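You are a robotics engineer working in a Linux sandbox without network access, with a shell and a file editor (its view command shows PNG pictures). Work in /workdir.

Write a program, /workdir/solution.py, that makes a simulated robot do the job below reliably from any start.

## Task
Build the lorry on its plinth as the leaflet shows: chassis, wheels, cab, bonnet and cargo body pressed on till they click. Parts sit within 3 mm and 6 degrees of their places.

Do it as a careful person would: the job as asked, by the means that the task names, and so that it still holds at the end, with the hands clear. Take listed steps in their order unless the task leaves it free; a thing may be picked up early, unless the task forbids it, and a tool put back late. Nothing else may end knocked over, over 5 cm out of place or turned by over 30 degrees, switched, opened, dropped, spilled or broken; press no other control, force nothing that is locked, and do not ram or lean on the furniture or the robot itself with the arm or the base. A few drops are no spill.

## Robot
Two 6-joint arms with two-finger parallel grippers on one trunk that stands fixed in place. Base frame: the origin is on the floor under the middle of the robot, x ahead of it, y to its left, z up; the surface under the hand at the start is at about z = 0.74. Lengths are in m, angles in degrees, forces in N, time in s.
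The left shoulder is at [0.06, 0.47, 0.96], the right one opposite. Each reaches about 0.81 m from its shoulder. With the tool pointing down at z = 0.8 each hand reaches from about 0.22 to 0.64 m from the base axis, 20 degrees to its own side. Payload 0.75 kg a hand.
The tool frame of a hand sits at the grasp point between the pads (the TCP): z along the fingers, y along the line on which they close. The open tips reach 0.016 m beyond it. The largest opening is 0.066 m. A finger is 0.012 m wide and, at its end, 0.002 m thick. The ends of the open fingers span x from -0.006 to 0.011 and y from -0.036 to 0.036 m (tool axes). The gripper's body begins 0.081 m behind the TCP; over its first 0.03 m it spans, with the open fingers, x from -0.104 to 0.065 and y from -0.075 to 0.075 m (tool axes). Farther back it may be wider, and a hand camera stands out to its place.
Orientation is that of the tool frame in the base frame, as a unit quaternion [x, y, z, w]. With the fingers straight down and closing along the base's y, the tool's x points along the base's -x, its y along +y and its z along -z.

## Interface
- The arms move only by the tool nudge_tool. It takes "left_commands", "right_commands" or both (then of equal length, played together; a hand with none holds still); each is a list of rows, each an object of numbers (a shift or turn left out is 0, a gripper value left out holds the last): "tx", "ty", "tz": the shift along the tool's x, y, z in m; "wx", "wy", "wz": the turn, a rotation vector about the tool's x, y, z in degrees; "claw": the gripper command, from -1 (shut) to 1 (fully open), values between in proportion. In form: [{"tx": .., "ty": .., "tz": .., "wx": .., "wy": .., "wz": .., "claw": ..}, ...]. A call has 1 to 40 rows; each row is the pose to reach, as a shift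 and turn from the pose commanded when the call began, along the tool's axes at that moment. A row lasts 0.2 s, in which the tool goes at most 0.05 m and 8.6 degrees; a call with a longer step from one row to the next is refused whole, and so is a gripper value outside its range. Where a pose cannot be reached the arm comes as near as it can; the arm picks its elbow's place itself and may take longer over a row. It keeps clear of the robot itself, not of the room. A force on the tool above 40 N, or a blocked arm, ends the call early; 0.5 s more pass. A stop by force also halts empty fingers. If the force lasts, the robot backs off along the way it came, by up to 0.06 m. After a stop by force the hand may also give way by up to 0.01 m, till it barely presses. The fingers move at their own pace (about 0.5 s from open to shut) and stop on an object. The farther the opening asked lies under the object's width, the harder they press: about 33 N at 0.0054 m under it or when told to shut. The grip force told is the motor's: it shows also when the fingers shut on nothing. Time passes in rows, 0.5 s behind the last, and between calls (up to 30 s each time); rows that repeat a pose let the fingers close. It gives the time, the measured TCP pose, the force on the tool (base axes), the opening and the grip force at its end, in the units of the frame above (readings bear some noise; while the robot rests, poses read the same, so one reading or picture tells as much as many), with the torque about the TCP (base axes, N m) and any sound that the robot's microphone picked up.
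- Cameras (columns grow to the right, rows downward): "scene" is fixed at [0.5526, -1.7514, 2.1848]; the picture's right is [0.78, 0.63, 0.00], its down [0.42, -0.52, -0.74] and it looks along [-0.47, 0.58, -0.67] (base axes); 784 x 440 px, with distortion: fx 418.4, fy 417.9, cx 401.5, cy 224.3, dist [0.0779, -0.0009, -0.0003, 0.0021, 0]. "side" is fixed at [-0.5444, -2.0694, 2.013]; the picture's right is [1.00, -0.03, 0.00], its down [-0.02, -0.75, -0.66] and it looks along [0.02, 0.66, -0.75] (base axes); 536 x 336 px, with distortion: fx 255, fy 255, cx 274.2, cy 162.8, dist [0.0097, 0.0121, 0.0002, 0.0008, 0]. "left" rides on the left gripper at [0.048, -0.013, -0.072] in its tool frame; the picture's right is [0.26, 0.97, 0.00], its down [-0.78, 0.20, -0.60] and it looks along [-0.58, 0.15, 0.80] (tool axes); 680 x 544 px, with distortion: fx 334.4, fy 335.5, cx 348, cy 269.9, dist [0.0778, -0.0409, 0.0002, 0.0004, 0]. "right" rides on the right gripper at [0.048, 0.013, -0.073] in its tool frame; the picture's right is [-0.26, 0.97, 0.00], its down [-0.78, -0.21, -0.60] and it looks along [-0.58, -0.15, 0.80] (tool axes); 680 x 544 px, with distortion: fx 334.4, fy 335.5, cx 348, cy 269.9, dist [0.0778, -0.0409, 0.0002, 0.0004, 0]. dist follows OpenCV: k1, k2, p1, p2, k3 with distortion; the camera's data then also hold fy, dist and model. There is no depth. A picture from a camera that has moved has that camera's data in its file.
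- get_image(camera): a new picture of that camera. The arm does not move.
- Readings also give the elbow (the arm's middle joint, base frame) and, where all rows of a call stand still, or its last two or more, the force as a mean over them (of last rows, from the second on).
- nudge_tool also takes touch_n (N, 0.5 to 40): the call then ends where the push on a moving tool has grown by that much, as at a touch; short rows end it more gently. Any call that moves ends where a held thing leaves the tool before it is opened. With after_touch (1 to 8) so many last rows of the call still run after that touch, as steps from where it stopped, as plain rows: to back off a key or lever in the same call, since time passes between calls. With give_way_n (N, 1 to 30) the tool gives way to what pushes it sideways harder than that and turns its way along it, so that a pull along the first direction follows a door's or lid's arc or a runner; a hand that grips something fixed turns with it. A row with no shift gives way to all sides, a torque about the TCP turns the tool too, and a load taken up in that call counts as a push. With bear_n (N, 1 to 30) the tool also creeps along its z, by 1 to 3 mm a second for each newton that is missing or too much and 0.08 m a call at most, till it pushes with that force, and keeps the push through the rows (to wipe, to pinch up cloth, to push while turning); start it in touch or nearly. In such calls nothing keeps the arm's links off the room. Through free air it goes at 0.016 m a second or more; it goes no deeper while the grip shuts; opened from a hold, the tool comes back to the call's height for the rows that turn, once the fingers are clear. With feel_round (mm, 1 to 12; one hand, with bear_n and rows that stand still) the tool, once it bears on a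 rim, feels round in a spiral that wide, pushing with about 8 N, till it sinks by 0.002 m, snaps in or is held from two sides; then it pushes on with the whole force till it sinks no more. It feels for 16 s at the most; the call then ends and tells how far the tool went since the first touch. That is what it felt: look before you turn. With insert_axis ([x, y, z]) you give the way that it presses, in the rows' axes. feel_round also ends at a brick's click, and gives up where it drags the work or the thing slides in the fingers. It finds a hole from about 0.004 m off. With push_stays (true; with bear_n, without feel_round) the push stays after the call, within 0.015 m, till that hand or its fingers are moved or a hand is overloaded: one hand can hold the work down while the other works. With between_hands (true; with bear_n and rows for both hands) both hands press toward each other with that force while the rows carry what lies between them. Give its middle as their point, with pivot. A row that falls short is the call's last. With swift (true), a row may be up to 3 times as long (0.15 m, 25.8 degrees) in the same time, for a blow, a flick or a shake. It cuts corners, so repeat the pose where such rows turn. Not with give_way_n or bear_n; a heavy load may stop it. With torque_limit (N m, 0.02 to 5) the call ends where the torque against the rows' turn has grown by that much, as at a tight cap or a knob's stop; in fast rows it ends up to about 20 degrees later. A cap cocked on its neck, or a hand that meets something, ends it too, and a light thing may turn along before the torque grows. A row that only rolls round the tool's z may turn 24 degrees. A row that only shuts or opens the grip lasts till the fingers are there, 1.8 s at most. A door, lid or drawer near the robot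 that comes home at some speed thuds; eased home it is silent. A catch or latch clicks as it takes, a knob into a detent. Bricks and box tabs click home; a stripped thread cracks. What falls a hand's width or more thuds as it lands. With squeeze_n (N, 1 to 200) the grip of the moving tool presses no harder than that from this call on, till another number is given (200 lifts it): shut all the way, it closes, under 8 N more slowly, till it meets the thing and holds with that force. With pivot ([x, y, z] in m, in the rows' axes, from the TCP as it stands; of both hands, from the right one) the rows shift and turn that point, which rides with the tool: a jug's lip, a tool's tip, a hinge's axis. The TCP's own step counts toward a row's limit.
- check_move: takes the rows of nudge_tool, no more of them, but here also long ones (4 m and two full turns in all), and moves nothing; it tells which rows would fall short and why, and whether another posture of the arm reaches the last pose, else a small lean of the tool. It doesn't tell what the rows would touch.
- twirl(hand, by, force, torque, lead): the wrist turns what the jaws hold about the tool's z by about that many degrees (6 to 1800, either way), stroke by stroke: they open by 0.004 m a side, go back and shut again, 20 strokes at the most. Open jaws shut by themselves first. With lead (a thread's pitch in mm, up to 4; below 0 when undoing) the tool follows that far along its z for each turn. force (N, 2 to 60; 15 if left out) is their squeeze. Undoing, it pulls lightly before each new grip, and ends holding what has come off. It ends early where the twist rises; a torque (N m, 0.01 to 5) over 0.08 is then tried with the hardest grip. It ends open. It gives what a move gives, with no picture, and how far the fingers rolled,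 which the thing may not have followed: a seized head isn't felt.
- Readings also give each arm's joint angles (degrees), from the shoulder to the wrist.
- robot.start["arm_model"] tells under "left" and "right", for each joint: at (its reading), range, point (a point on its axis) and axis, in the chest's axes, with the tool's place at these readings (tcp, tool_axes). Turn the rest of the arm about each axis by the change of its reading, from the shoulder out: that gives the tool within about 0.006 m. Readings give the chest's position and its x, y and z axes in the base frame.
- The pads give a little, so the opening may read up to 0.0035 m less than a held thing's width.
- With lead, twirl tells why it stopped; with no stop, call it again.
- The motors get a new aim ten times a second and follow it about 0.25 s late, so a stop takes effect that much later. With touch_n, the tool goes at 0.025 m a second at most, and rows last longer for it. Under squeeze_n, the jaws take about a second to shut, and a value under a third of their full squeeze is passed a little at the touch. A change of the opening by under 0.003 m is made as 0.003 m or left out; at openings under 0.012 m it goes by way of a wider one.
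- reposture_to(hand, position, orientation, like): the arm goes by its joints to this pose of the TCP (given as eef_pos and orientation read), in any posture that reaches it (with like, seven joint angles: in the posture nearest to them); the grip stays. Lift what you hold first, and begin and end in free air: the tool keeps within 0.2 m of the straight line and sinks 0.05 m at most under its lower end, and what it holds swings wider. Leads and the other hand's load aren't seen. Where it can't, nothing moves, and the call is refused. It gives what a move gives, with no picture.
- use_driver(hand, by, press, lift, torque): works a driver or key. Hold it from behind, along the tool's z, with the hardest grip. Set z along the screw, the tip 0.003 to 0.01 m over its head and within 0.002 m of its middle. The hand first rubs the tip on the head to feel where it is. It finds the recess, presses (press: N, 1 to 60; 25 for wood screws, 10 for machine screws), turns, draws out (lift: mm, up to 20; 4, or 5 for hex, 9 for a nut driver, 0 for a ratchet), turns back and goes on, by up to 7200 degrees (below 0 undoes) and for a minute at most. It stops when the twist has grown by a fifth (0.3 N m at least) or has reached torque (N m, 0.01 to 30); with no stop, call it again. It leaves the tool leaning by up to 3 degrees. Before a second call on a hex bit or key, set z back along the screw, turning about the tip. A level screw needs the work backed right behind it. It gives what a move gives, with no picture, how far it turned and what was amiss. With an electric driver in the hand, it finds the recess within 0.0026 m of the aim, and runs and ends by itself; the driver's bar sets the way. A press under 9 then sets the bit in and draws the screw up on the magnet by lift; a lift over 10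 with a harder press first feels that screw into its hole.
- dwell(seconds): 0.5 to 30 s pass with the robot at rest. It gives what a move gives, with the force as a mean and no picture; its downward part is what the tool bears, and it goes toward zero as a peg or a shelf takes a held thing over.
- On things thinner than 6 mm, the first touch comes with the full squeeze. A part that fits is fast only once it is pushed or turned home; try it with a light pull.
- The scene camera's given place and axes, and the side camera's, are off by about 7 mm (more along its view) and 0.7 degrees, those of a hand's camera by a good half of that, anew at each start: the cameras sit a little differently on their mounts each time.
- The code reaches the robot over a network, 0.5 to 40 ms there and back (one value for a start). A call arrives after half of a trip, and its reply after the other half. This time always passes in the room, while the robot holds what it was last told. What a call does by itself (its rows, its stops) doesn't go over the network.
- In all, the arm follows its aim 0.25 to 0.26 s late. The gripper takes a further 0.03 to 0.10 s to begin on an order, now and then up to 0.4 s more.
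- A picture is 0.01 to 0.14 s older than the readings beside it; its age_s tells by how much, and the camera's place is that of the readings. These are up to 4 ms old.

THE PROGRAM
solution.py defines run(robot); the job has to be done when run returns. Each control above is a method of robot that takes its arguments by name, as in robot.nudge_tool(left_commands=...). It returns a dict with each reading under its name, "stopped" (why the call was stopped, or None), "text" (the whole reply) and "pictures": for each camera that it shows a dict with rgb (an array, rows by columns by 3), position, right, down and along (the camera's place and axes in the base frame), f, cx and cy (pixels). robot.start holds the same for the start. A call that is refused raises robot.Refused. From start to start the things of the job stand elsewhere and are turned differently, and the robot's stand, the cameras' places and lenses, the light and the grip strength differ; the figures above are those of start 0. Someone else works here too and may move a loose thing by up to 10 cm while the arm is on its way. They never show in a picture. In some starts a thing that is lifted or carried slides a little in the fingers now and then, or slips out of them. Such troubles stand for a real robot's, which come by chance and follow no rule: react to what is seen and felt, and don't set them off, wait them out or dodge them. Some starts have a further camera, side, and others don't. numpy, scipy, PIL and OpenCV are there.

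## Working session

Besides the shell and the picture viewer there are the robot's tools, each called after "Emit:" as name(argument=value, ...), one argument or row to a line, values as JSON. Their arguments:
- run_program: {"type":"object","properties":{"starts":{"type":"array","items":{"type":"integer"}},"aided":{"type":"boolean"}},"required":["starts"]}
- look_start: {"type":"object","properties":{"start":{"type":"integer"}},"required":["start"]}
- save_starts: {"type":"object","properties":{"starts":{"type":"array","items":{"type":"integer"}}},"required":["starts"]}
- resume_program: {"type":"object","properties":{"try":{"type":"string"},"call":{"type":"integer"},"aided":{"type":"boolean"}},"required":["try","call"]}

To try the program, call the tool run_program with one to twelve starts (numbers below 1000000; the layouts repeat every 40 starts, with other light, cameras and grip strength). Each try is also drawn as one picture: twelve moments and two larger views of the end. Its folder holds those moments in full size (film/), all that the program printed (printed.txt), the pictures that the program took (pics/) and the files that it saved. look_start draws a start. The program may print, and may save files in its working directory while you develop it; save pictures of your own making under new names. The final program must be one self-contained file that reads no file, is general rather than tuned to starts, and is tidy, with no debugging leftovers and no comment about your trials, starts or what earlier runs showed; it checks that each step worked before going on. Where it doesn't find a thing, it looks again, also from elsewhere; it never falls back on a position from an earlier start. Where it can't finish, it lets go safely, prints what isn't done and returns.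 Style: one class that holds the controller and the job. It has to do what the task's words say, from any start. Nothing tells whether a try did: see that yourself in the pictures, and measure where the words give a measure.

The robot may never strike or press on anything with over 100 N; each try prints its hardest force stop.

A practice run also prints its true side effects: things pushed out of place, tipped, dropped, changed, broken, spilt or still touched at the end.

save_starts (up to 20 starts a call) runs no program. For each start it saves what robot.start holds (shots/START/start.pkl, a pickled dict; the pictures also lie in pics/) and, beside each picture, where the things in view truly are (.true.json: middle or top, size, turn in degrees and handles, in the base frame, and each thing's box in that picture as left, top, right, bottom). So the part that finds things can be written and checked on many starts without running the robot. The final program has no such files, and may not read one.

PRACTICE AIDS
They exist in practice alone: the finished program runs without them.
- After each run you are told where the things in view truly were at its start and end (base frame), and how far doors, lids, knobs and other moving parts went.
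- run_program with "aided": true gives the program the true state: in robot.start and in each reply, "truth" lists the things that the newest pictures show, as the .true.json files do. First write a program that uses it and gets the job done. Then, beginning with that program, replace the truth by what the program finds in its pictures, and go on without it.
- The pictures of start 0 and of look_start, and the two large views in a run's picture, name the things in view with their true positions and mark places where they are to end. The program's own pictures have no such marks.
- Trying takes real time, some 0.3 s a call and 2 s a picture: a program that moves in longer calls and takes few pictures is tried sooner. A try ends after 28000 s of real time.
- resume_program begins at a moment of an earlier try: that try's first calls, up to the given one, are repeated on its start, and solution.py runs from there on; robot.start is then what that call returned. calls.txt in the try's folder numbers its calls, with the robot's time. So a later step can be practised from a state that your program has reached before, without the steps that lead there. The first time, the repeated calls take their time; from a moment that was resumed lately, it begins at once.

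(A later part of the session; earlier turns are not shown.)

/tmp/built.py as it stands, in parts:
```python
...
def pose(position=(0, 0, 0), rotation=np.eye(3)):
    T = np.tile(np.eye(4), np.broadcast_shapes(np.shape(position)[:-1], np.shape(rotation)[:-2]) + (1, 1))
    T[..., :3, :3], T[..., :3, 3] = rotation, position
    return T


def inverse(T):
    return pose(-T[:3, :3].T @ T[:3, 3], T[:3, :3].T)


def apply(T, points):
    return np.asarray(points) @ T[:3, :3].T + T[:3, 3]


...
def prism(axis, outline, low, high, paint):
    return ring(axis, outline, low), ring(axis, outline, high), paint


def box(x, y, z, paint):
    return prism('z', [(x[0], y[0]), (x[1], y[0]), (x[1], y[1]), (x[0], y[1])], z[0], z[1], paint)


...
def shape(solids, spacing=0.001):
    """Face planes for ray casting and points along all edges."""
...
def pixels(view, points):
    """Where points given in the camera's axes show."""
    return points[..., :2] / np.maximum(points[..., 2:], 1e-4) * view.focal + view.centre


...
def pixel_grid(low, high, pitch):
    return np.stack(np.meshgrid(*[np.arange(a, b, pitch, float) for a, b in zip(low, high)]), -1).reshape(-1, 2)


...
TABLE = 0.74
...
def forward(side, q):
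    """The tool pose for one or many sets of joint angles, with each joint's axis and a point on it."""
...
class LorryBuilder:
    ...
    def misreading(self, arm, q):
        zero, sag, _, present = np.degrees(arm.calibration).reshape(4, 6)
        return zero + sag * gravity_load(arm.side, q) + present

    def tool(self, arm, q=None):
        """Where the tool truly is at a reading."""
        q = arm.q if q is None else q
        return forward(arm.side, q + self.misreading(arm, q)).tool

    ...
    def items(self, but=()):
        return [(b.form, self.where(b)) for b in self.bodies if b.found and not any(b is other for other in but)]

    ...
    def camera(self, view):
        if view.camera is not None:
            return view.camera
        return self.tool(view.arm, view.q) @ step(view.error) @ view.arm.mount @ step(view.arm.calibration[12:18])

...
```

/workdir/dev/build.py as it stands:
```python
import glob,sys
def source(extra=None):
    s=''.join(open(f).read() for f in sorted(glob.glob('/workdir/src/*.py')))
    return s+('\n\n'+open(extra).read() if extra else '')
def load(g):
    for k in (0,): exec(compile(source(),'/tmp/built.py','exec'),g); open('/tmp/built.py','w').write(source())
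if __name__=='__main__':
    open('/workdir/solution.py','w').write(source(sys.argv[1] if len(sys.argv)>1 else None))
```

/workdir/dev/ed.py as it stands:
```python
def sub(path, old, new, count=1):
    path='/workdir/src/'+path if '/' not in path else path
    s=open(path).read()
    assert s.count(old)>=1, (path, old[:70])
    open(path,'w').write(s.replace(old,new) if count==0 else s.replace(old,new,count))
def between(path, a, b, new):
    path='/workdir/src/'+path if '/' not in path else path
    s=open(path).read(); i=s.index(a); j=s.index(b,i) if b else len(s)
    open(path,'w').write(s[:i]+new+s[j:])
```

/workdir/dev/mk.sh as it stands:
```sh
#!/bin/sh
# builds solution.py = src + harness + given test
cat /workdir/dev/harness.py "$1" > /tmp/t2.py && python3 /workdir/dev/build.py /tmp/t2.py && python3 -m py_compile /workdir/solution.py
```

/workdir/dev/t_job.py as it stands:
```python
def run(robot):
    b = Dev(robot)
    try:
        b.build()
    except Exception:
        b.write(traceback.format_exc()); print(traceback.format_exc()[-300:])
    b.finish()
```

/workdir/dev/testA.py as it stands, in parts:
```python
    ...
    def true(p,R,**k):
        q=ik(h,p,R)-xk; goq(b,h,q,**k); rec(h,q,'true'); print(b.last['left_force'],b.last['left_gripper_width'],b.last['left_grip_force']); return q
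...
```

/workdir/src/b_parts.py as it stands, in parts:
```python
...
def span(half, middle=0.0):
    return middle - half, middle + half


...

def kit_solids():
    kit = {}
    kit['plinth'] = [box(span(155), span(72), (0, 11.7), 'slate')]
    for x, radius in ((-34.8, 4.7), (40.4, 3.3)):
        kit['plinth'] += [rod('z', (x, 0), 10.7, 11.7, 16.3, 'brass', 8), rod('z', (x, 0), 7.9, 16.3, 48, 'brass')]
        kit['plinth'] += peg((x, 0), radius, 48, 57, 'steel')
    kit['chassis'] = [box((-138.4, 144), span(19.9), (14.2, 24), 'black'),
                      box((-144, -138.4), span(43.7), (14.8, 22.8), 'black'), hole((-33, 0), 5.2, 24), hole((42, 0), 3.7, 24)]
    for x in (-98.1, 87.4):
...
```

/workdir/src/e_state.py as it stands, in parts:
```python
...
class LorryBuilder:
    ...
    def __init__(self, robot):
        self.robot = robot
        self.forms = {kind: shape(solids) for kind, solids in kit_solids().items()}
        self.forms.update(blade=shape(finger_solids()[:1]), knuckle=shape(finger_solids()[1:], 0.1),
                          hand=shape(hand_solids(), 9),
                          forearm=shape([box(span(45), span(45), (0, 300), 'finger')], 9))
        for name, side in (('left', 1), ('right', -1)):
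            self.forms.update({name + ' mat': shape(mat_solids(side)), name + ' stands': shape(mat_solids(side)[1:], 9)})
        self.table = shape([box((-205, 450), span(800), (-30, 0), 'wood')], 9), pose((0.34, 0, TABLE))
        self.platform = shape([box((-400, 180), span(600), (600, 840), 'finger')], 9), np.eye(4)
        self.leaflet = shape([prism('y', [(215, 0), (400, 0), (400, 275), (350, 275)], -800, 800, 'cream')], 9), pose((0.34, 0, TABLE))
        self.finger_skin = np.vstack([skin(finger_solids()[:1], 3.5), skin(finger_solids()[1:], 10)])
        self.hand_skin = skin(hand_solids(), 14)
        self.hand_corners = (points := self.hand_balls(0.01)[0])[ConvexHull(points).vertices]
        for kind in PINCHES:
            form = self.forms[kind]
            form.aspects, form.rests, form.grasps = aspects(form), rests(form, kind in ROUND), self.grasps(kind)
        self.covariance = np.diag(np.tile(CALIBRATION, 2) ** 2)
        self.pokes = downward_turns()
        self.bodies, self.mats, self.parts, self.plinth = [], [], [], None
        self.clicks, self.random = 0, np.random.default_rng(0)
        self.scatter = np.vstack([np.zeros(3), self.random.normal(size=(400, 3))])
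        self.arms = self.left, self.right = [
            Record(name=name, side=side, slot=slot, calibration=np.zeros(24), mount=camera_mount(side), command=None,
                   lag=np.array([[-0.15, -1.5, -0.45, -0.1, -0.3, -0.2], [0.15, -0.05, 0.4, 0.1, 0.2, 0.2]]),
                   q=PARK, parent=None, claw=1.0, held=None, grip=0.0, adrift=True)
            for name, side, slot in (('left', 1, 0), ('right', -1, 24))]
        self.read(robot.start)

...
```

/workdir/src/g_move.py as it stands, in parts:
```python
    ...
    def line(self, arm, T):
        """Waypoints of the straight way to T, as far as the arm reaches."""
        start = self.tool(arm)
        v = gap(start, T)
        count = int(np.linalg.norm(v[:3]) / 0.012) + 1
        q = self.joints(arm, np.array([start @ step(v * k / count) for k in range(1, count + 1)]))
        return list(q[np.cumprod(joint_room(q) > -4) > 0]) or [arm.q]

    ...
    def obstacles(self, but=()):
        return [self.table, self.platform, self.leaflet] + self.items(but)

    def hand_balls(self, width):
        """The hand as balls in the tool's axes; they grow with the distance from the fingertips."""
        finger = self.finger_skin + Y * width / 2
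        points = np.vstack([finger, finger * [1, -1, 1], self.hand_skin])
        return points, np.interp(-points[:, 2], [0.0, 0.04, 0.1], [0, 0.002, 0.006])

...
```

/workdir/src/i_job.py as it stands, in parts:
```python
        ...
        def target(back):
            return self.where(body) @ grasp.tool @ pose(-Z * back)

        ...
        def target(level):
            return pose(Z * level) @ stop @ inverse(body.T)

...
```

```bash
cd /workdir; grep -c 'def steer' src/g_move.py; for s in 1 24; do grep -n -B2 'SETBACK.*blocked' runs/017_start$s/log.txt | cut -c1-250 | head -14; done; python3 - <<'EOF'
import pickle
for s,ns in ((2,(2621,2622,2624)),):
    c=pickle.load(open(f'/workdir/runs/017_start{s}/calls.pkl','rb'))
    for n,name,k,r in c:
        if n in ns: print(n,r['left_joint angles'],r['left_elbow'],r['left_eef_pos'])
EOF
```

```text
1
627-  #2217 nudge_ l n40 [ 103.3 -457.4  -27. ] F[ 4.9  1.7 -0.2] w48.1 g0 
628-  #2218 nudge_ l n11 [-96.4  57.9  84. ] F[-1.7 -1.6 -1.2] w48.1 g0 the left forearm leant on something, up to 29 N | stops so far: 1 | stopped in row 8 (left hand): the arm was blocked; the commanded pose is now the measured one
629: 2160 10 seat: SETBACK RuntimeError('stopped in row 8 (left hand): the arm was blocked; the commanded pose is now the measured one') 
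630-    at persist><lambda>>fit>pick>travel>follow>drive
631-  #2220 nudge_ l n10 [ -0.6  -1.  -48.3] F[3.8 1.5 1. ] w48.1 g0 the left forearm leant on something, up to 33 N | stops so far: 2 | stopped in row 9 (left hand): the arm was blocked; the commanded pose is now the measured one
632: 2163 10 seat: SETBACK RuntimeError('stopped in row 9 (left hand): the arm was blocked; the commanded pose is now the measured one') 
--
638-  #2225 nudge_ l n2 [0. 0. 0.] F[-1.6  0.7  0.9] w48.1 g0 stops so far: 2
639-  #2226 nudge_ l n16 [-188.2   58.7  213.4] F[ 2.2  0.5 -0.7] w48.1 g0 the left forearm leant on something, up to 30 N | stops so far: 3 | stopped in row 16 (left hand): the arm was blocked; the commanded pose is now the measured one
640: 2177 10 seat: SETBACK RuntimeError('stopped in row 16 (left hand): the arm was blocked; the commanded pose is now the measured one') 
641-    at persist><lambda>>fit>pick>travel>follow>drive
642-  #2228 nudge_ l n10 [  1.3  -0.4 -51.3] F[3.3 0.5 0.5] w48.1 g0 the left forearm leant on something, up to 26 N | stops so far: 4 | stopped in row 9 (left hand): the arm was blocked (forearm on something outside); the commanded pose is now the m
643: 2180 10 seat: SETBACK RuntimeError('stopped in row 9 (left hand): the arm was blocked (forearm on something outside); the commanded pose is now the measured one') 
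--
564-  #1682 nudge_ l n2 [0. 0. 0.] F[-1.9  1.8 -0.5] w31.0 g0 head pan, tilt: [13.1, 40.5]
565-  #1683 nudge_ l n36 [50.7  5.8 86.2] F[1.  1.  0.1] w31.0 g0 head pan, tilt: [13.1, 40.5] | stops so far: 1 | stopped in row 29 (left hand): the arm was blocked (hand on something outside); the commanded pose is now the measured one
566: 1772 10 seat: SETBACK RuntimeError('stopped in row 29 (left hand): the arm was blocked (hand on something outside); the commanded pose is now the measured one') 
--
572-  #1688 nudge_ l n2 [0. 0. 0.] F[-0.9 -0.2 -0.1] w31.0 g0 head pan, tilt: [13.1, 40.5] | stops so far: 1
573-  #1689 nudge_ l n20 [-113.7   92.7  228.5] F[ 2.5  0.9 -1.1] w31.0 g0 the left forearm leant on something, up to 14 N | head pan, tilt: [13.1, 40.5] | stops so far: 2 | stopped in row 15 (left hand): the arm was blocked; the commanded pose is no
574: 1786 10 seat: SETBACK RuntimeError('stopped in row 15 (left hand): the arm was blocked; the commanded pose is now the measured one') 
575-    at persist><lambda>>fit>pick>travel>follow>drive
576-  #1691 nudge_ l n10 [ -0.4  -3.  -48.1] F[1.  1.4 1.3] w31.0 g0 the left forearm leant on something, up to 10 N | head pan, tilt: [13.1, 40.5] | stops so far: 3 | stopped in row 3 (left hand): the arm was blocked; the commanded pose is now the m
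577: 1788 10 seat: SETBACK RuntimeError('stopped in row 3 (left hand): the arm was blocked; the commanded pose is now the measured one') 
578-    at persist>recover>back_off>follow>drive
579-  #1693 nudge_ l n10 [  0.4  -1.3 -44.8] F[-1.  -0.4 -0.2] w31.0 g0 the left forearm leant on something, up to 40 N | head pan, tilt: [13.1, 40.5] | hardest press of base, trunk or arm so far: 33 N | stops so far: 4 | stopped in row 9 (left hand)
580: 1790 10 seat: SETBACK RuntimeError('stopped in row 9 (left hand): the arm was blocked (forearm on something outside); the commanded pose is now the measured one') 
581-    at persist>recover>back_off>follow>drive
2621 [-0.2, -22.3, 0.0, 117.6, 0.1, 80.2, 0.0] [0.001, 0.47, 1.26] [0.3155, 0.4707, 1.0332]
2622 [-21.4, 16.8, 0.0, 111.3, 20.1, 74.6, -100.7] [0.194, 0.522, 1.2299] [0.3729, 0.5217, 0.8701]
2624 [-20.8, 15.2, 0.0, 107.4, 18.7, 80.8, -99.7] [0.1871, 0.518, 1.2341] [0.3767, 0.5225, 0.8976]
```

View /workdir/runs/017_start2/film.png

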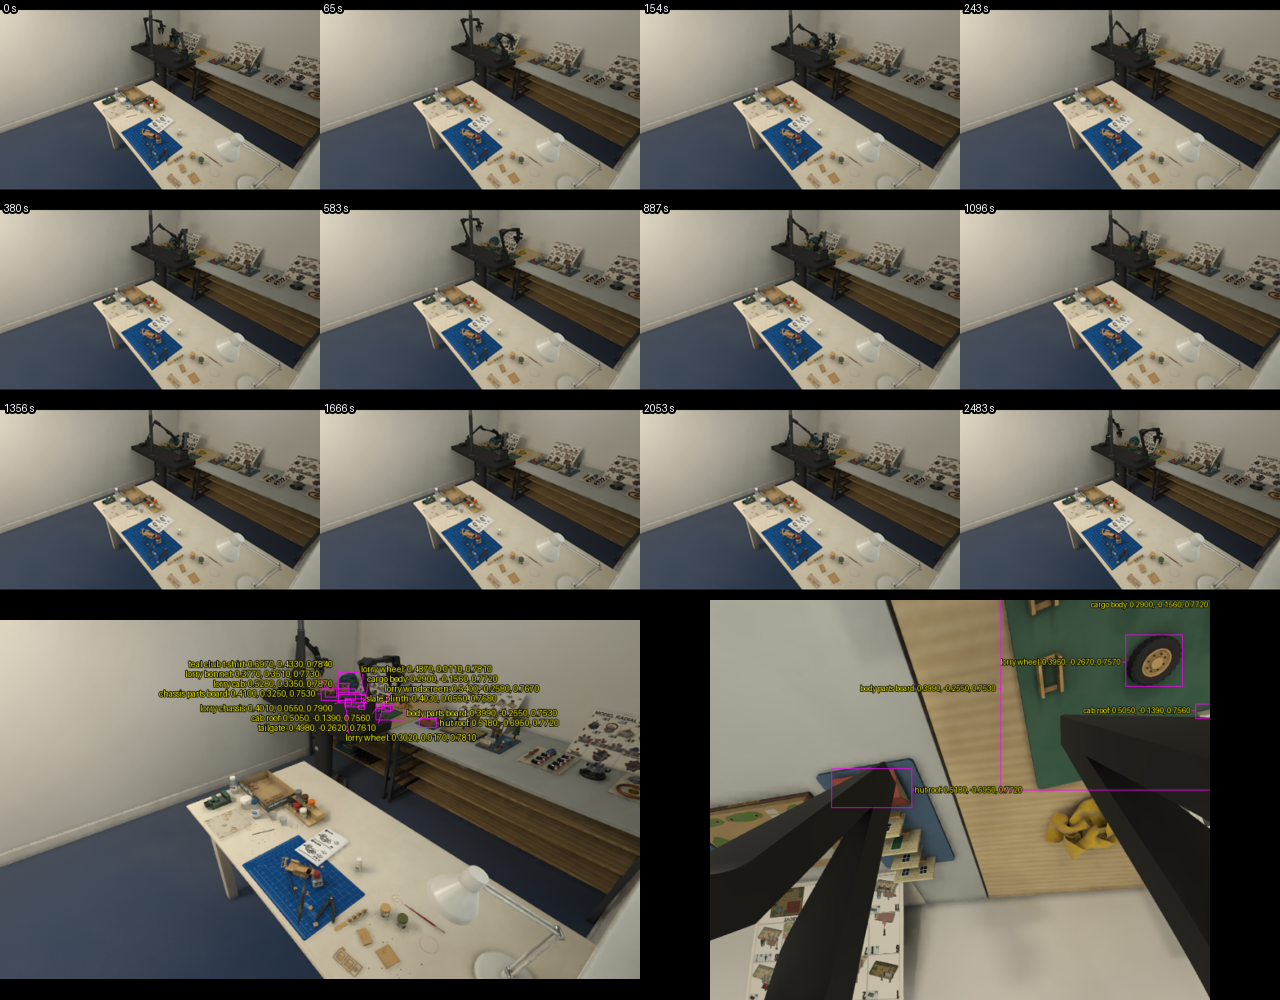

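```bash
cd /workdir/dev; cat > an9.py <<'EOF'
from jt import *
import glob
np.set_printoptions(precision=3,suppress=True,linewidth=200)
for f in sorted(glob.glob('/workdir/runs/01[37]_start*/calls.pkl')):
    c=pickle.load(open(f,'rb')); best=(0,)
    for n,name,k,r in c:
        for h,side in (('left',1),('right',-1)):
            q=np.delete(r[h+'_joint angles'],2); ch=forward(side,q)
            if 'the %s forearm leant'%h in r['text'] or ('blocked' in (r['stopped'] or '') and h in r['stopped']):
                print(f.split('/')[3],n,h,'wrist',ch.points[3],'tcp',ch.tool[:3,3],q,re.findall(r'\(\w+ on .*?\)',r['text']))
            if side==1: best=max(best,(ch.points[3][1],n))
    print(f.split('/')[3],'max wrist y',best)
EOF
OMP_NUM_THREADS=1 python3 an9.py | cut -c1-200; python3 - <<'EOF'
import cv2,numpy as np
ims=[]
for s in (1,2,24,3,11,0):
    im=cv2.imread(f'/workdir/shots/{s}/pics/000_left.png'); im=cv2.resize(im,(425,340),interpolation=cv2.INTER_AREA); cv2.putText(im,str(s),(5,20),0,0.7,(0,255,0),2); ims.append(im)
cv2.imwrite('/tmp/a.png',np.vstack([np.hstack(ims[:3]),np.hstack(ims[3:])]))
EOF
```

```text
013_start11 max wrist y (np.float64(0.5651965038955392), 99)
013_start13 max wrist y (np.float64(0.5288099359650648), 118)
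013_start17 max wrist y (np.float64(0.5759174391255271), 485)
013_start24 max wrist y (np.float64(0.555495794034156), 101)
013_start27 max wrist y (np.float64(0.5164969458419734), 5)
013_start28 max wrist y (np.float64(0.5107663532735988), 5)
013_start3 119 left wrist [0.293 0.6   1.158] tcp [0.336 0.528 0.977] [-29.2 -13.7 124.7  26.4  70.4   7.4] ['(hand on something outside)']
013_start3 127 left wrist [0.294 0.6   1.155] tcp [0.335 0.527 0.974] [-29.1 -13.3 125.   26.6  70.4   8.2] ['(hand on something outside)']
013_start3 135 left wrist [0.294 0.601 1.156] tcp [0.335 0.527 0.975] [-29.2 -13.4 124.8  26.7  70.7   8. ] ['(hand on something outside)']
013_start3 143 left wrist [0.294 0.601 1.158] tcp [0.337 0.527 0.977] [-29.2 -13.6 124.6  26.8  70.6   7.9] ['(hand on something outside)']
013_start3 151 left wrist [0.293 0.601 1.158] tcp [0.335 0.527 0.978] [-29.3 -13.8 124.8  26.9  70.8   8. ] []
013_start3 max wrist y (np.float64(0.6097215029272525), 145)
013_start36 max wrist y (np.float64(0.5967669820898132), 421)
013_start5 max wrist y (np.float64(0.5727114419823395), 5)
013_start6 max wrist y (np.float64(0.5567607116256624), 100)
017_start1 2218 left wrist [0.563 0.609 1.071] tcp [0.522 0.486 0.92 ] [-15.5  38.7  67.9  33.2  97.5  53.3] []
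017_start1 2220 left wrist [0.576 0.609 1.114] tcp [0.534 0.488 0.961] [-15.1  39.6  57.9  33.4 105.1  56.1] []
017_start1 2222 left wrist [0.592 0.61  1.152] tcp [0.546 0.489 1.   ] [-14.8  43.6  43.3  35.5 114.6  60.3] []
017_start1 2223 left wrist [0.292 0.47  1.237] tcp [0.314 0.47  1.039] [ -0.1 -24.  118.1   0.   79.6   0.1] []
017_start1 2226 left wrist [0.558 0.61  0.992] tcp [0.516 0.488 0.84 ] [-15.7  44.4  73.6  32.2  88.3  43.3] []
017_start1 2227 left wrist [0.556 0.61  1.001] tcp [0.517 0.489 0.847] [-15.8  43.1  74.1  32.1  87.9  42.7] []
017_start1 2228 left wrist [0.567 0.61  1.029] tcp [0.524 0.491 0.875] [-15.4  42.7  69.   31.2  93.3  43.7] ['(forearm on something outside)']
017_start1 2230 left wrist [0.583 0.61  1.06 ] tcp [0.534 0.492 0.907] [-15.   43.9  60.4  31.2 100.9  45.7] []
017_start1 2231 left wrist [0.294 0.47  1.236] tcp [0.313 0.47  1.038] [ -0.1 -23.7 118.    0.1  80.1   0. ] []
017_start1 2234 left wrist [0.561 0.61  0.982] tcp [0.517 0.487 0.831] [-15.6  45.9  72.7  32.4  88.3  44.5] ['(forearm on something outside)']
017_start1 max wrist y (np.float64(0.6104687091115878), 2222)
017_start13 max wrist y (np.float64(0.5882290835903423), 1903)
017_start2 2622 left wrist [0.414 0.609 1.045] tcp [0.373 0.522 0.87 ] [ -21.4   16.8  111.3   20.1   74.6 -100.7] ['(forearm on something outside)']
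017_start2 2624 left wrist [0.424 0.608 1.072] tcp [0.377 0.523 0.898] [-20.8  15.2 107.4  18.7  80.8 -99.7] []
017_start2 max wrist y (np.float64(0.6088000408020116), 2623)
017_start20 max wrist y (np.float64(0.6066858492719986), 350)
017_start24 1683 left wrist [0.495 0.612 1.02 ] tcp [0.433 0.509 0.86 ] [-18.1  31.3  92.2  23.2  86.3  22.4] ['(hand on something outside)']
017_start24 1689 left wrist [0.453 0.62  1.052] tcp [0.426 0.522 0.88 ] [ -20.9   22.1  100.8   24.8   77.6 -100.6] []
017_start24 1691 left wrist [0.45  0.62  1.068] tcp [0.426 0.524 0.895] [ -21.    20.2  100.4   24.3   78.8 -100. ] []
017_start24 1693 left wrist [0.46  0.62  1.097] tcp [0.43  0.524 0.924] [-20.5  19.2  95.8  23.5  85.1 -98.7] ['(forearm on something outside)']
017_start24 1695 left wrist [0.469 0.62  1.127] tcp [0.437 0.524 0.955] [-20.1  18.6  90.5  23.1  91.1 -97.6] []
017_start24 1697 left wrist [0.478 0.62  1.155] tcp [0.443 0.525 0.983] [-19.7  18.6  84.9  22.9  96.7 -96.6] ['(forearm on something outside)']
017_start24 max wrist y (np.float64(0.6199528960725653), 1689)
017_start3 max wrist y (np.float64(0.5916273823078725), 574)
017_start5 max wrist y (np.float64(0.5728430750031276), 7)
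017_start7 max wrist y (np.float64(0.5573081583623362), 7)
```

View /tmp/a.png

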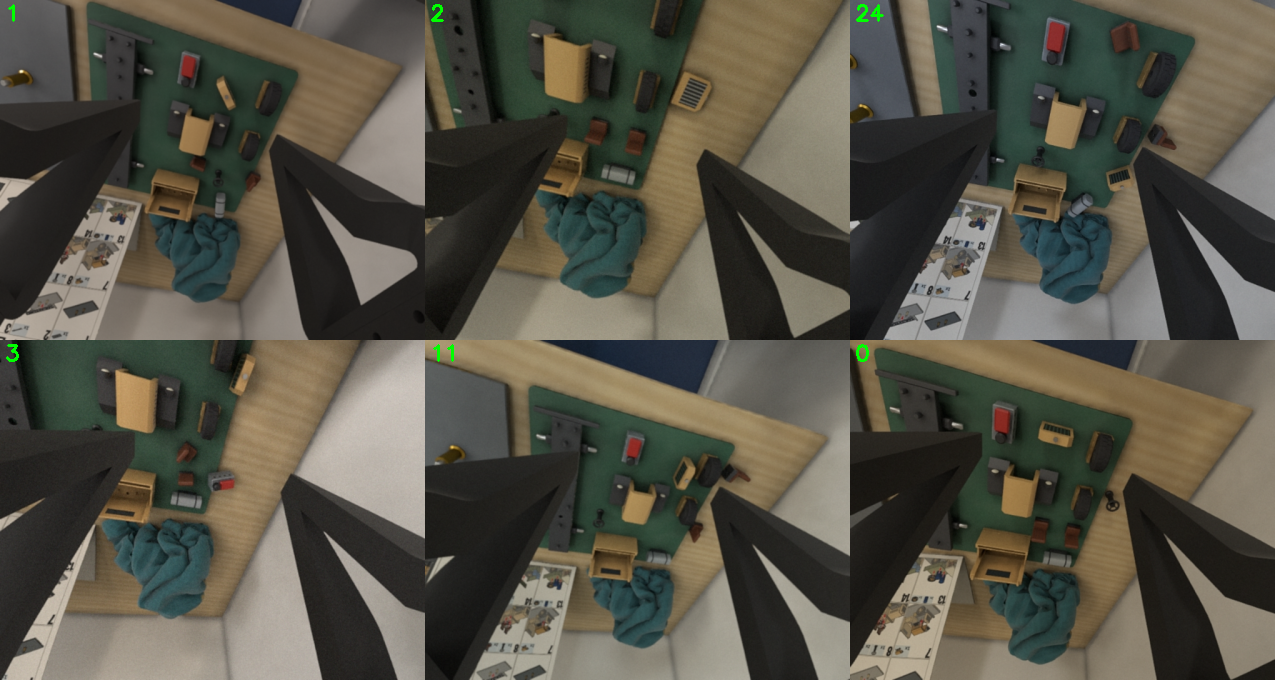

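```bash
cd /workdir/dev; python3 - <<'EOF'
import json,glob,numpy as np,collections
np.set_printoptions(precision=3,suppress=True,linewidth=200)
rel=collections.defaultdict(list)
for s in range(40):
    T={}
    for f in glob.glob(f'/workdir/shots/{s}/pics/*.true.json'):
        j=json.load(open(f)); j=j if isinstance(j,list) else next(v for v in j.values() if isinstance(v,list))
        for x in j: T[x['name']]=x
    if s==1: print(list(T)); print([T[k] for k in T if 'shirt' in k])
    c=lambda k: np.array(T[k].get('centre',T[k].get('middle',T[k].get('top'))))
    if 'chassis parts board' not in T: continue
    m=c('chassis parts board')
    if s in (1,2,3,24,5,0,11): print(s,m,c('body parts board') if 'body parts board' in T else None)
    for k in T:
        if not any(w in k for w in ('lorry','drum','cab','cargo','tailg','steer')): rel[k].append(c(k)-m)
for k,v in rel.items(): v=np.array(v); print(k,len(v),v.min(0),v.max(0))
EOF
cat snap.py; sed -n 1,75p ../src/f_find.py
```

```text
['slate plinth', 'lorry engine', 'lorry radiator', 'lorry seat', 'steering column', 'lorry windscreen', 'cab roof', 'lorry fuel tank', 'oil drum', 'tailgate', 'lorry chassis', 'lorry cab', 'lorry bonnet', 'cargo body']
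[]
"""offline: load a logged view (vNNN.pkl) with the state that the program had before it"""
from replay import *
_B={}
def load(folder,k):
    f=open(f'/workdir/runs/{folder}/views.pkl','rb')
    for _ in range(k): name,pic,snap,tag=pickle.load(f)
    files=sorted((p for p in glob.glob(f'/workdir/runs/{folder}/pics/*.png') if '/000_' not in p),key=lambda p:int(os.path.basename(p).split('_')[0]))
    pic['rgb']=cv2.imread(files[k-1])[...,::-1].copy()
    class R:
        start=snap['reply']
        def dwell(s,seconds): return s.start
        def get_image(s,camera): return {'pictures':{camera:pic}}
    if 'b' not in _B: _B['b']=LorryBuilder(R())
    b=_B['b']; b.robot=R(); b.read(R.start); b.bodies=[]; b.covariance=np.eye(48)
    for a in b.arms: a.held=None
    for kind,T,found,parent in snap['bodies']:
        x=b.add_body(kind); x.T,x.found=T.copy(),found; parent=2 if parent=='plinth' else parent; x.fitted=isinstance(parent,int); x.sure=found
        x.parent=None if parent is None else b.bodies[parent] if isinstance(parent,int) else getattr(b,parent)
        if parent in('left','right'): x.parent.held=x
    b.mats,b.plinth,b.parts=b.bodies[:2],b.bodies[2] if len(b.bodies)>2 else None,b.bodies[3:]
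    c=snap['cov']; c=c if len(c)==len(b.covariance) else np.insert(c,[18]*6+[36]*6,1e-6); b.covariance=np.float64(c); b.covariance=np.diag(b.covariance) if b.covariance.ndim==1 else b.covariance
    for a,c in zip(b.arms,snap['cal']): a.calibration=np.r_[c,np.zeros(24-len(c))]
    b.table,b.leaflet=((form,pose((b.mats[0].T[0,3],0,TABLE))) for form,_ in (b.table,b.leaflet))
    arm=getattr(b,name)
    return b,arm,b.look([arm])[0],tag

    # ------------------------------------------------------------ finding things

    def match_slab(self, view, body, paint, around, radius):
        """The place near a point where a flat rectangular body covers the most of its colour in a view."""
        cell, half = 0.005, np.linalg.norm(body.form.high[:2]) + 0.005
        count, inner = 2 * int((half + radius) / cell) + 1, 2 * int(half / cell) + 1
        ground = (pixel_grid((0, 0), (count, count), 1) - count // 2) * cell + around[:2]
        points = apply(inverse(self.camera(view)), np.c_[ground, np.full(len(ground), TABLE + 0.01)])
        uv = pixels(view, points)
        seen = sample(view.tones, uv.reshape(count, count, 2)).reshape(-1, 3)
        hit = cast(self.scene(view)[0][:4], np.zeros(3), unit(points))
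        chroma = np.linalg.norm((seen - view.cast - TONES[PAINTS.index(paint)])[:, 1:], axis=1)
        votes = np.clip((0.16 - chroma) * 20, -1, 1) * (usable(view, uv) & (hit.item < 0) & (points[:, 2] > 0.05))
        best = None
        for yaw in np.arange(-12, 13, 1.5):
            local = np.abs((pixel_grid((0, 0), (inner, inner), 1) - inner // 2) * cell @ turn(Z, yaw)[:2, :2])
            beyond = (local - body.form.high[:2]).max(1)
            template = np.where(beyond < 0, 0.3 + (beyond > -0.025), -1.0 * (beyond < 0.02))
            scores = cv2.matchTemplate(np.float32(votes).reshape(count, -1), np.float32(template).reshape(inner, -1), cv2.TM_CCORR)
            _, score, _, at = cv2.minMaxLoc(scores)
            if best is None or score > best[0]:
                best = score, pose(np.r_[around[:2] + (np.array(at) - len(scores) // 2) * cell, TABLE], turn(Z, yaw))
        return best[1]

    def refit(self, views, schedule):
        """Calibrates the views' arms afresh on the mats and the plinth."""
        cameras = [self.camera(view) for view in views]
        for view, camera in zip(views, cameras):
            k = slice(view.arm.slot, view.arm.slot + 24)
            view.arm.calibration[:], self.covariance[k], self.covariance[:, k] = 0, 0, 0
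            self.covariance[k, k] = np.diag(CALIBRATION ** 2)
            view.error = gap(self.tool(view.arm, view.q), camera @ inverse(view.arm.mount))
        for body in self.bodies:
            self.doubt(body, (40, 40, 0.1), (0.02, 0.02, 5))
        self.adjust(views, schedule)

    def find_mat(self, arm):
        """Looks at an arm's mat from several sides, which also shows how far the arm's readings are off."""
        mat, views, mirror = self.add_body(arm.name + ' mat'), [], np.array([1, arm.side, 1])
        target = np.array([0.44, 0.06 + 0.28 * arm.side, TABLE])
        for offset, along, distance, turned in MAT_VIEWS:
            if not self.face(arm, target + offset * mirror, sights_along(along * mirror, distance), turned):
                raise RuntimeError('no place to look from')
            view, = self.look([arm])
            place = self.match_slab(view, mat, 'mat', target, 0.16 if not views else 0.07 if len(views) < 3 else 0.02)
            if not views:
                mat.T, mat.found = place, True
            tool = self.tool(arm, view.q)
            view.error = gap(tool, mat.T @ inverse(place) @ tool) * (len(views) < 3)
            views.append(view)
            if len(views) <= 3:
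                self.refit(views, WIDEST_FIT)
            target = mat.T[:3, 3]
            self.table, self.leaflet = ((form, pose((target[0], 0, TABLE))) for form, _ in (self.table, self.leaflet))
        self.refit(views, WIDE_FIT)
        self.mats.append(mat)
        self.park(arm)
        return views

    def survey(self):
        """Finds the mats and the plinth; returns the views."""
        for arm in self.arms:
            self.park(arm)
        views = self.find_mat(self.left)
        self.mats[0].found = False
        views += self.find_mat(self.right)
        self.mats[0].found = True
        self.plinth = self.add_body('plinth')
        between = (self.mats[0].T + self.mats[1].T)[:3, 3] / 2
        self.plinth.T, self.plinth.found = self.match_slab(views[len(MAT_VIEWS) - 1], self.plinth, 'slate', between, 0.05), True
        self.refit(views, WIDEST_FIT)
        self.plinth.sure = True
        return views
```

```bash
cd /workdir/dev; cat > an9.py <<'EOF'
from snap import *
np.set_printoptions(precision=3,suppress=True,linewidth=200)
ims=[]
for s,q in ((1,[-15.5,38.7,67.9,33.2,97.5,53.3]),(2,[-21.4,16.8,111.3,20.1,74.6,-100.7]),(24,[-20.9,22.1,100.8,24.8,77.6,-100.6]),(3,None),(5,None),(20,None)):
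    folder=f'017_start{s}'
    b,arm,view,tag=load(folder,30); cal=b.left.calibration.copy(); M=[m.T.copy() for m in b.mats]
    if q: q=np.array(q); print(s,'wrist',forward(1,q+b.misreading(b.left,q)).points[3],end=' ')
    print(s,'mats',M[0][:3,3],M[1][:3,3],np.degrees(np.arctan2(M[0][1,0],M[0][0,0])))
    b,arm,view,tag=load(folder,1 if s!=3 else 4); arm.calibration[:]=cal
    g=pixel_grid((0,0),(420,400),1); pts=np.c_[M[0][0,3]+0.4-g[:,1]*0.0015,M[0][1,3]+0.45-g[:,0]*0.0015,np.full(len(g),TABLE)]
    uv=pixels(view,apply(inverse(b.camera(view)),pts)); G=np.zeros((400,420,2),'f4'); G[g[:,1].astype(int),g[:,0].astype(int)]=uv
    im=cv2.remap(np.uint8(np.clip(view.rgb,0,255))[...,::-1].copy(),G,None,cv2.INTER_LINEAR)
    for d in (0,0.1,0.2,0.3,0.4):
        u=int((0.45-d)/0.0015); cv2.line(im,(u,0),(u,399),(0,0,255)); v=int((0.4-d)/0.0015); cv2.line(im,(0,v),(419,v),(0,0,255))
    cv2.putText(im,str(s),(5,390),0,0.7,(0,255,0),2); ims.append(im)
cv2.imwrite('/tmp/a.png',np.vstack([np.hstack(ims[:3]),np.hstack(ims[3:])]))
EOF
cd ..; sh dev/mk.sh dev/t_job.py; cd dev; OMP_NUM_THREADS=1 python3 an9.py
```

```text
1 wrist [0.56  0.623 1.072] 1 mats [0.459 0.327 0.74 ] [ 0.437 -0.242  0.74 ] 0.5275813114451307
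2 wrist [0.411 0.619 1.047] 2 mats [0.411 0.323 0.74 ] [ 0.405 -0.237  0.74 ] 0.22510675200780644
24 wrist [0.454 0.623 1.054] 24 mats [0.47  0.327 0.74 ] [ 0.431 -0.235  0.74 ] 0.19055711275764387
3 mats [0.349 0.33  0.74 ] [ 0.355 -0.232  0.74 ] 0.5394686137673881
5 mats [0.411 0.377 0.74 ] [ 0.41  -0.191  0.74 ] -0.009648038481101058
20 mats [0.555 0.332 0.74 ] [ 0.563 -0.23   0.74 ] 0.8700486166757577
```

View /tmp/a.png

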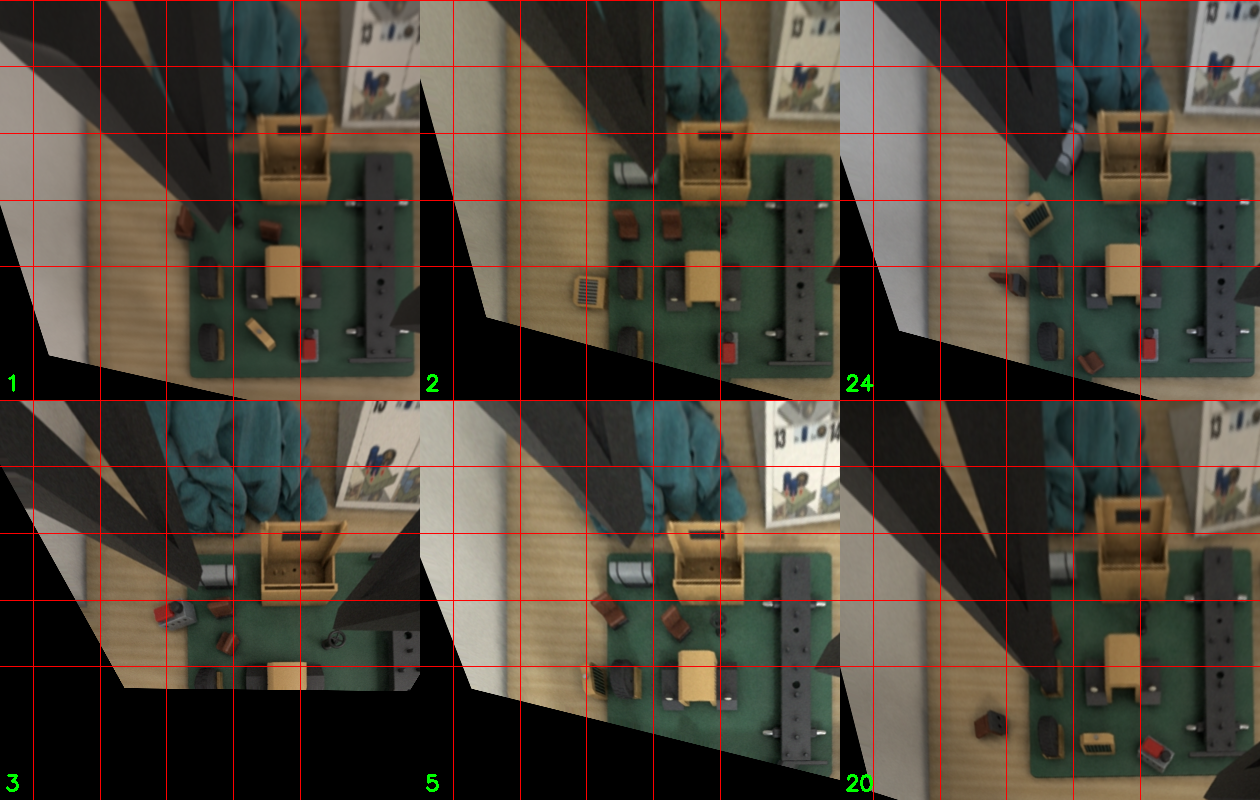

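```bash
cd /workdir/dev; cat > /tmp/e1.py <<'EOF'
from ed import *
between('e_state.py', "        self.table = shape(", "        self.finger_skin", '''        self.platform = shape([box((-400, 180), span(600), (600, 840), 'finger')], 9), np.eye(4)
        self.table, self.backdrop, self.wall = self.furniture = [(shape(solids, 9), pose((0.34, 0.32, TABLE)))
                                                                 for solids in furniture_solids()]
''')
sub('b_parts.py', "def kit_solids():", '''def furniture_solids():
    """From the left mat's middle: the table, the leaflet and the shirt at its back, and the wall at its side."""
    leaflet = prism('y', [(215, 0), (400, 0), (400, 275), (350, 275)], -1100, 325, 'cream')
    return ([box((-205, 450), (-1100, 325), (-30, 0), 'wood')], [leaflet, box((192, 400), (-50, 200), (0, 85), 'cream')],
            [box((-700, 450), (325, 600), (0, 900), 'cream')])


def kit_solids():''')
sub('f_find.py', "            self.table, self.leaflet = ((form, pose((target[0], 0, TABLE))) for form, _ in (self.table, self.leaflet))\n", '''            for _, T in self.furniture if arm is self.left else ():
                T[:2, 3] = target[:2]
''')
sub('e_state.py', "self.table, self.backdrop, self.wall = self.furniture = [(shape(solids, 9), pose((0.34, 0.32, TABLE)))\n                                                                 for solids in furniture_solids()]", "self.furniture = [(shape(solids, 9), pose((0.34, 0.32, TABLE))) for solids in furniture_solids()]\n        self.table = self.furniture[0]")
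sub('g_move.py', "return [self.table, self.platform, self.leaflet] + self.items(but)", "return self.furniture + [self.platform] + self.items(but)")
sub('/workdir/dev/snap.py', "    b.table,b.leaflet=((form,pose((b.mats[0].T[0,3],0,TABLE))) for form,_ in (b.table,b.leaflet))\n", "    for _,T in b.furniture: T[:2,3]=b.mats[0].T[:2,3]\n")
EOF
PYTHONPATH=. python3 /tmp/e1.py; grep -n 'leaflet' ../src/*.py dry.py replay.py | cut -c1-140; cd ..; for s in 5 7; do grep -n -B6 -A1 'SETBACK.*\(no way to press\|no clear way\)' runs/017_start$s/log.txt | grep -v '  #' | cut -c1-200 | head -12; done
```

```text
../src/b_parts.py:50:    """From the left mat's middle: the table, the leaflet and the shirt at its back, and the wall at its side."""
../src/b_parts.py:51:    leaflet = prism('y', [(215, 0), (400, 0), (400, 275), (350, 275)], -1100, 325, 'cream')
../src/b_parts.py:52:    return ([box((-205, 450), (-1100, 325), (-30, 0), 'wood')], [leaflet, box((192, 400), (-50, 200), (0, 85), 'cream')
../src/b_parts.py:114:# The leaflet's steps: part, its place on the plinth, its turn about x there, and the depth to which it engages.
../src/e_state.py:28:    """Finds the parts with the hand cameras, and fits them one by one in the leaflet's order."""
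../src/f_find.py:92:        hit = cast(items + [(self.leaflet[0], inverse(self.camera(view)) @ self.leaflet[1])], np.zeros(3), rays)
../src/f_find.py:165:        """Finds the parts of the leaflet's steps on and around the mats, the large ones first."""
dry.py:8:    for k in('bodies','mats','plinth','parts','covariance','table','leaflet'): setattr(b,k,getattr(a,k))
replay.py:50:    b.table,b.leaflet=((form,pose((b.mats[0].T[0,3],0,TABLE))) for form,_ in (b.table,b.leaflet))
349- 1038 4 wheel: crept [-0.9  0.5 21.2] [ 0.8  1.5 -0.5]
350-  creep r2 n214 (left/aside/load) 17.3/2.4/-0 13.8/1.7/3 15.1/2.6/-0 14.1/1.4/-0 14.1/2.7/1 12.1/2.6/2 11.9/2.7/4 12.1/3.2/-5 11.4/1.2/5 11.0/1.1/4 10.3/0.8/2 10.2/0.9/2 10.0/0.6/3 6.4/0.7/3 1.2/0
351- 1197 4 wheel: search wheel from 0.44 [0. 0. 0.] [0. 0. 0.]
352-  look [116, 117] tool [0.3 0.3 0.4] plinth [ 0.1  0.  -0.1] hand [ 0.3  0.  -0.2 -0.1 -1.4 -0.3] righ:0.60/152 plin:0.54/1743 whee:0.44/854 cab:0.57/238 bonn:0.55/232 stee:0.27/115 seat:0.45/74 r
353- 1197 4 wheel: crept [0.  0.1 4.6] [ 0.8 -0.3 -1. ]
355: 1204 4 wheel: SETBACK RuntimeError('no clear way') 
356-    at persist><lambda>>fit>insert>press_home>brace>poke>touch>travel
--
398- 1308 4 wheel: crept [-0.9  0.6 17.4] [-0.2 -0.5 -0.5]
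399-  creep r2 n60 (left/aside/load) 13.0/0.3/2 11.4/1.0/2 11.3/1.0/3 11.3/1.0/0 11.4/0.2/-0 10.8/0.4/1 8.4/0.1/0 7.8/0.2/-0 6.8/0.8/1 6.4/0.6/1 4.9/0.6/2 3.7/0.4/1 3.0/0.4/1 1.7/0.5/3 0.9/0.5/4
400- 1355 4 wheel: search wheel from 0.44 [0. 0. 0.] [0. 0. 0.]
401-  look [130, 131] tool [ 0.1 -0.1  0.2] plinth [-0.   0.2 -0.1] hand [ 0.1  0.  -0.  -0.   0.1 -0.2] righ:0.58/169 plin:0.55/1710 whee:0.44/881 cab:0.57/226 bonn:0.55/193 stee:0.28/115 seat:0.43/7
299-  look [97, 98] tool [-0.3 -0.4 -0.3] plinth [-0.  0. -0.] hand [ 0.   0.   0.   0.1  0.1 -0.1] left:0.50/96 righ:0.54/82 plin:0.55/1842 whee:0.46/833 cab:0.54/261 bonn:0.42/411 stee:0.29/100 seat
300-  967 4 wheel: before [-0.6  0.8 18.5] [-0.3  0.2 -0.1]
301-  creep r0 n83 (left/aside/load) 15.7/0.7/2 14.6/1.1/-3 12.8/1.1/2 11.9/1.7/-1 11.0/0.5/0 9.9/0.1/4 9.4/0.3/3 7.7/0.3/1 7.4/0.1/3 6.7/0.3/1 5.8/0.1/3 5.3/0.0/1 3.3/0.3/1 2.9/0.1/3 2.1/0.2/0 1.7/0.
302- 1030 4 wheel: search wheel from 0.44 [0. 0. 0.] [0. 0. 0.]
303-  look [99, 100] tool [ 0.2 -0.2 -0.4] plinth [ 0.1 -0.1 -0. ] hand [-0.4 -0.   0.5 -0.   0.5 -0.3] left:0.61/70 righ:0.56/77 plin:0.55/1711 whee:0.44/784 cab:0.55/289 bonn:0.43/402 stee:0.27/104 
304- 1030 4 wheel: crept [ 0.1 -0.1  3.9] [-0.1  1.5 -0.5]
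305: 1030 4 wheel: SETBACK RuntimeError('no way to press') 
306-    at persist><lambda>>fit>insert>press_home>brace>poke
```

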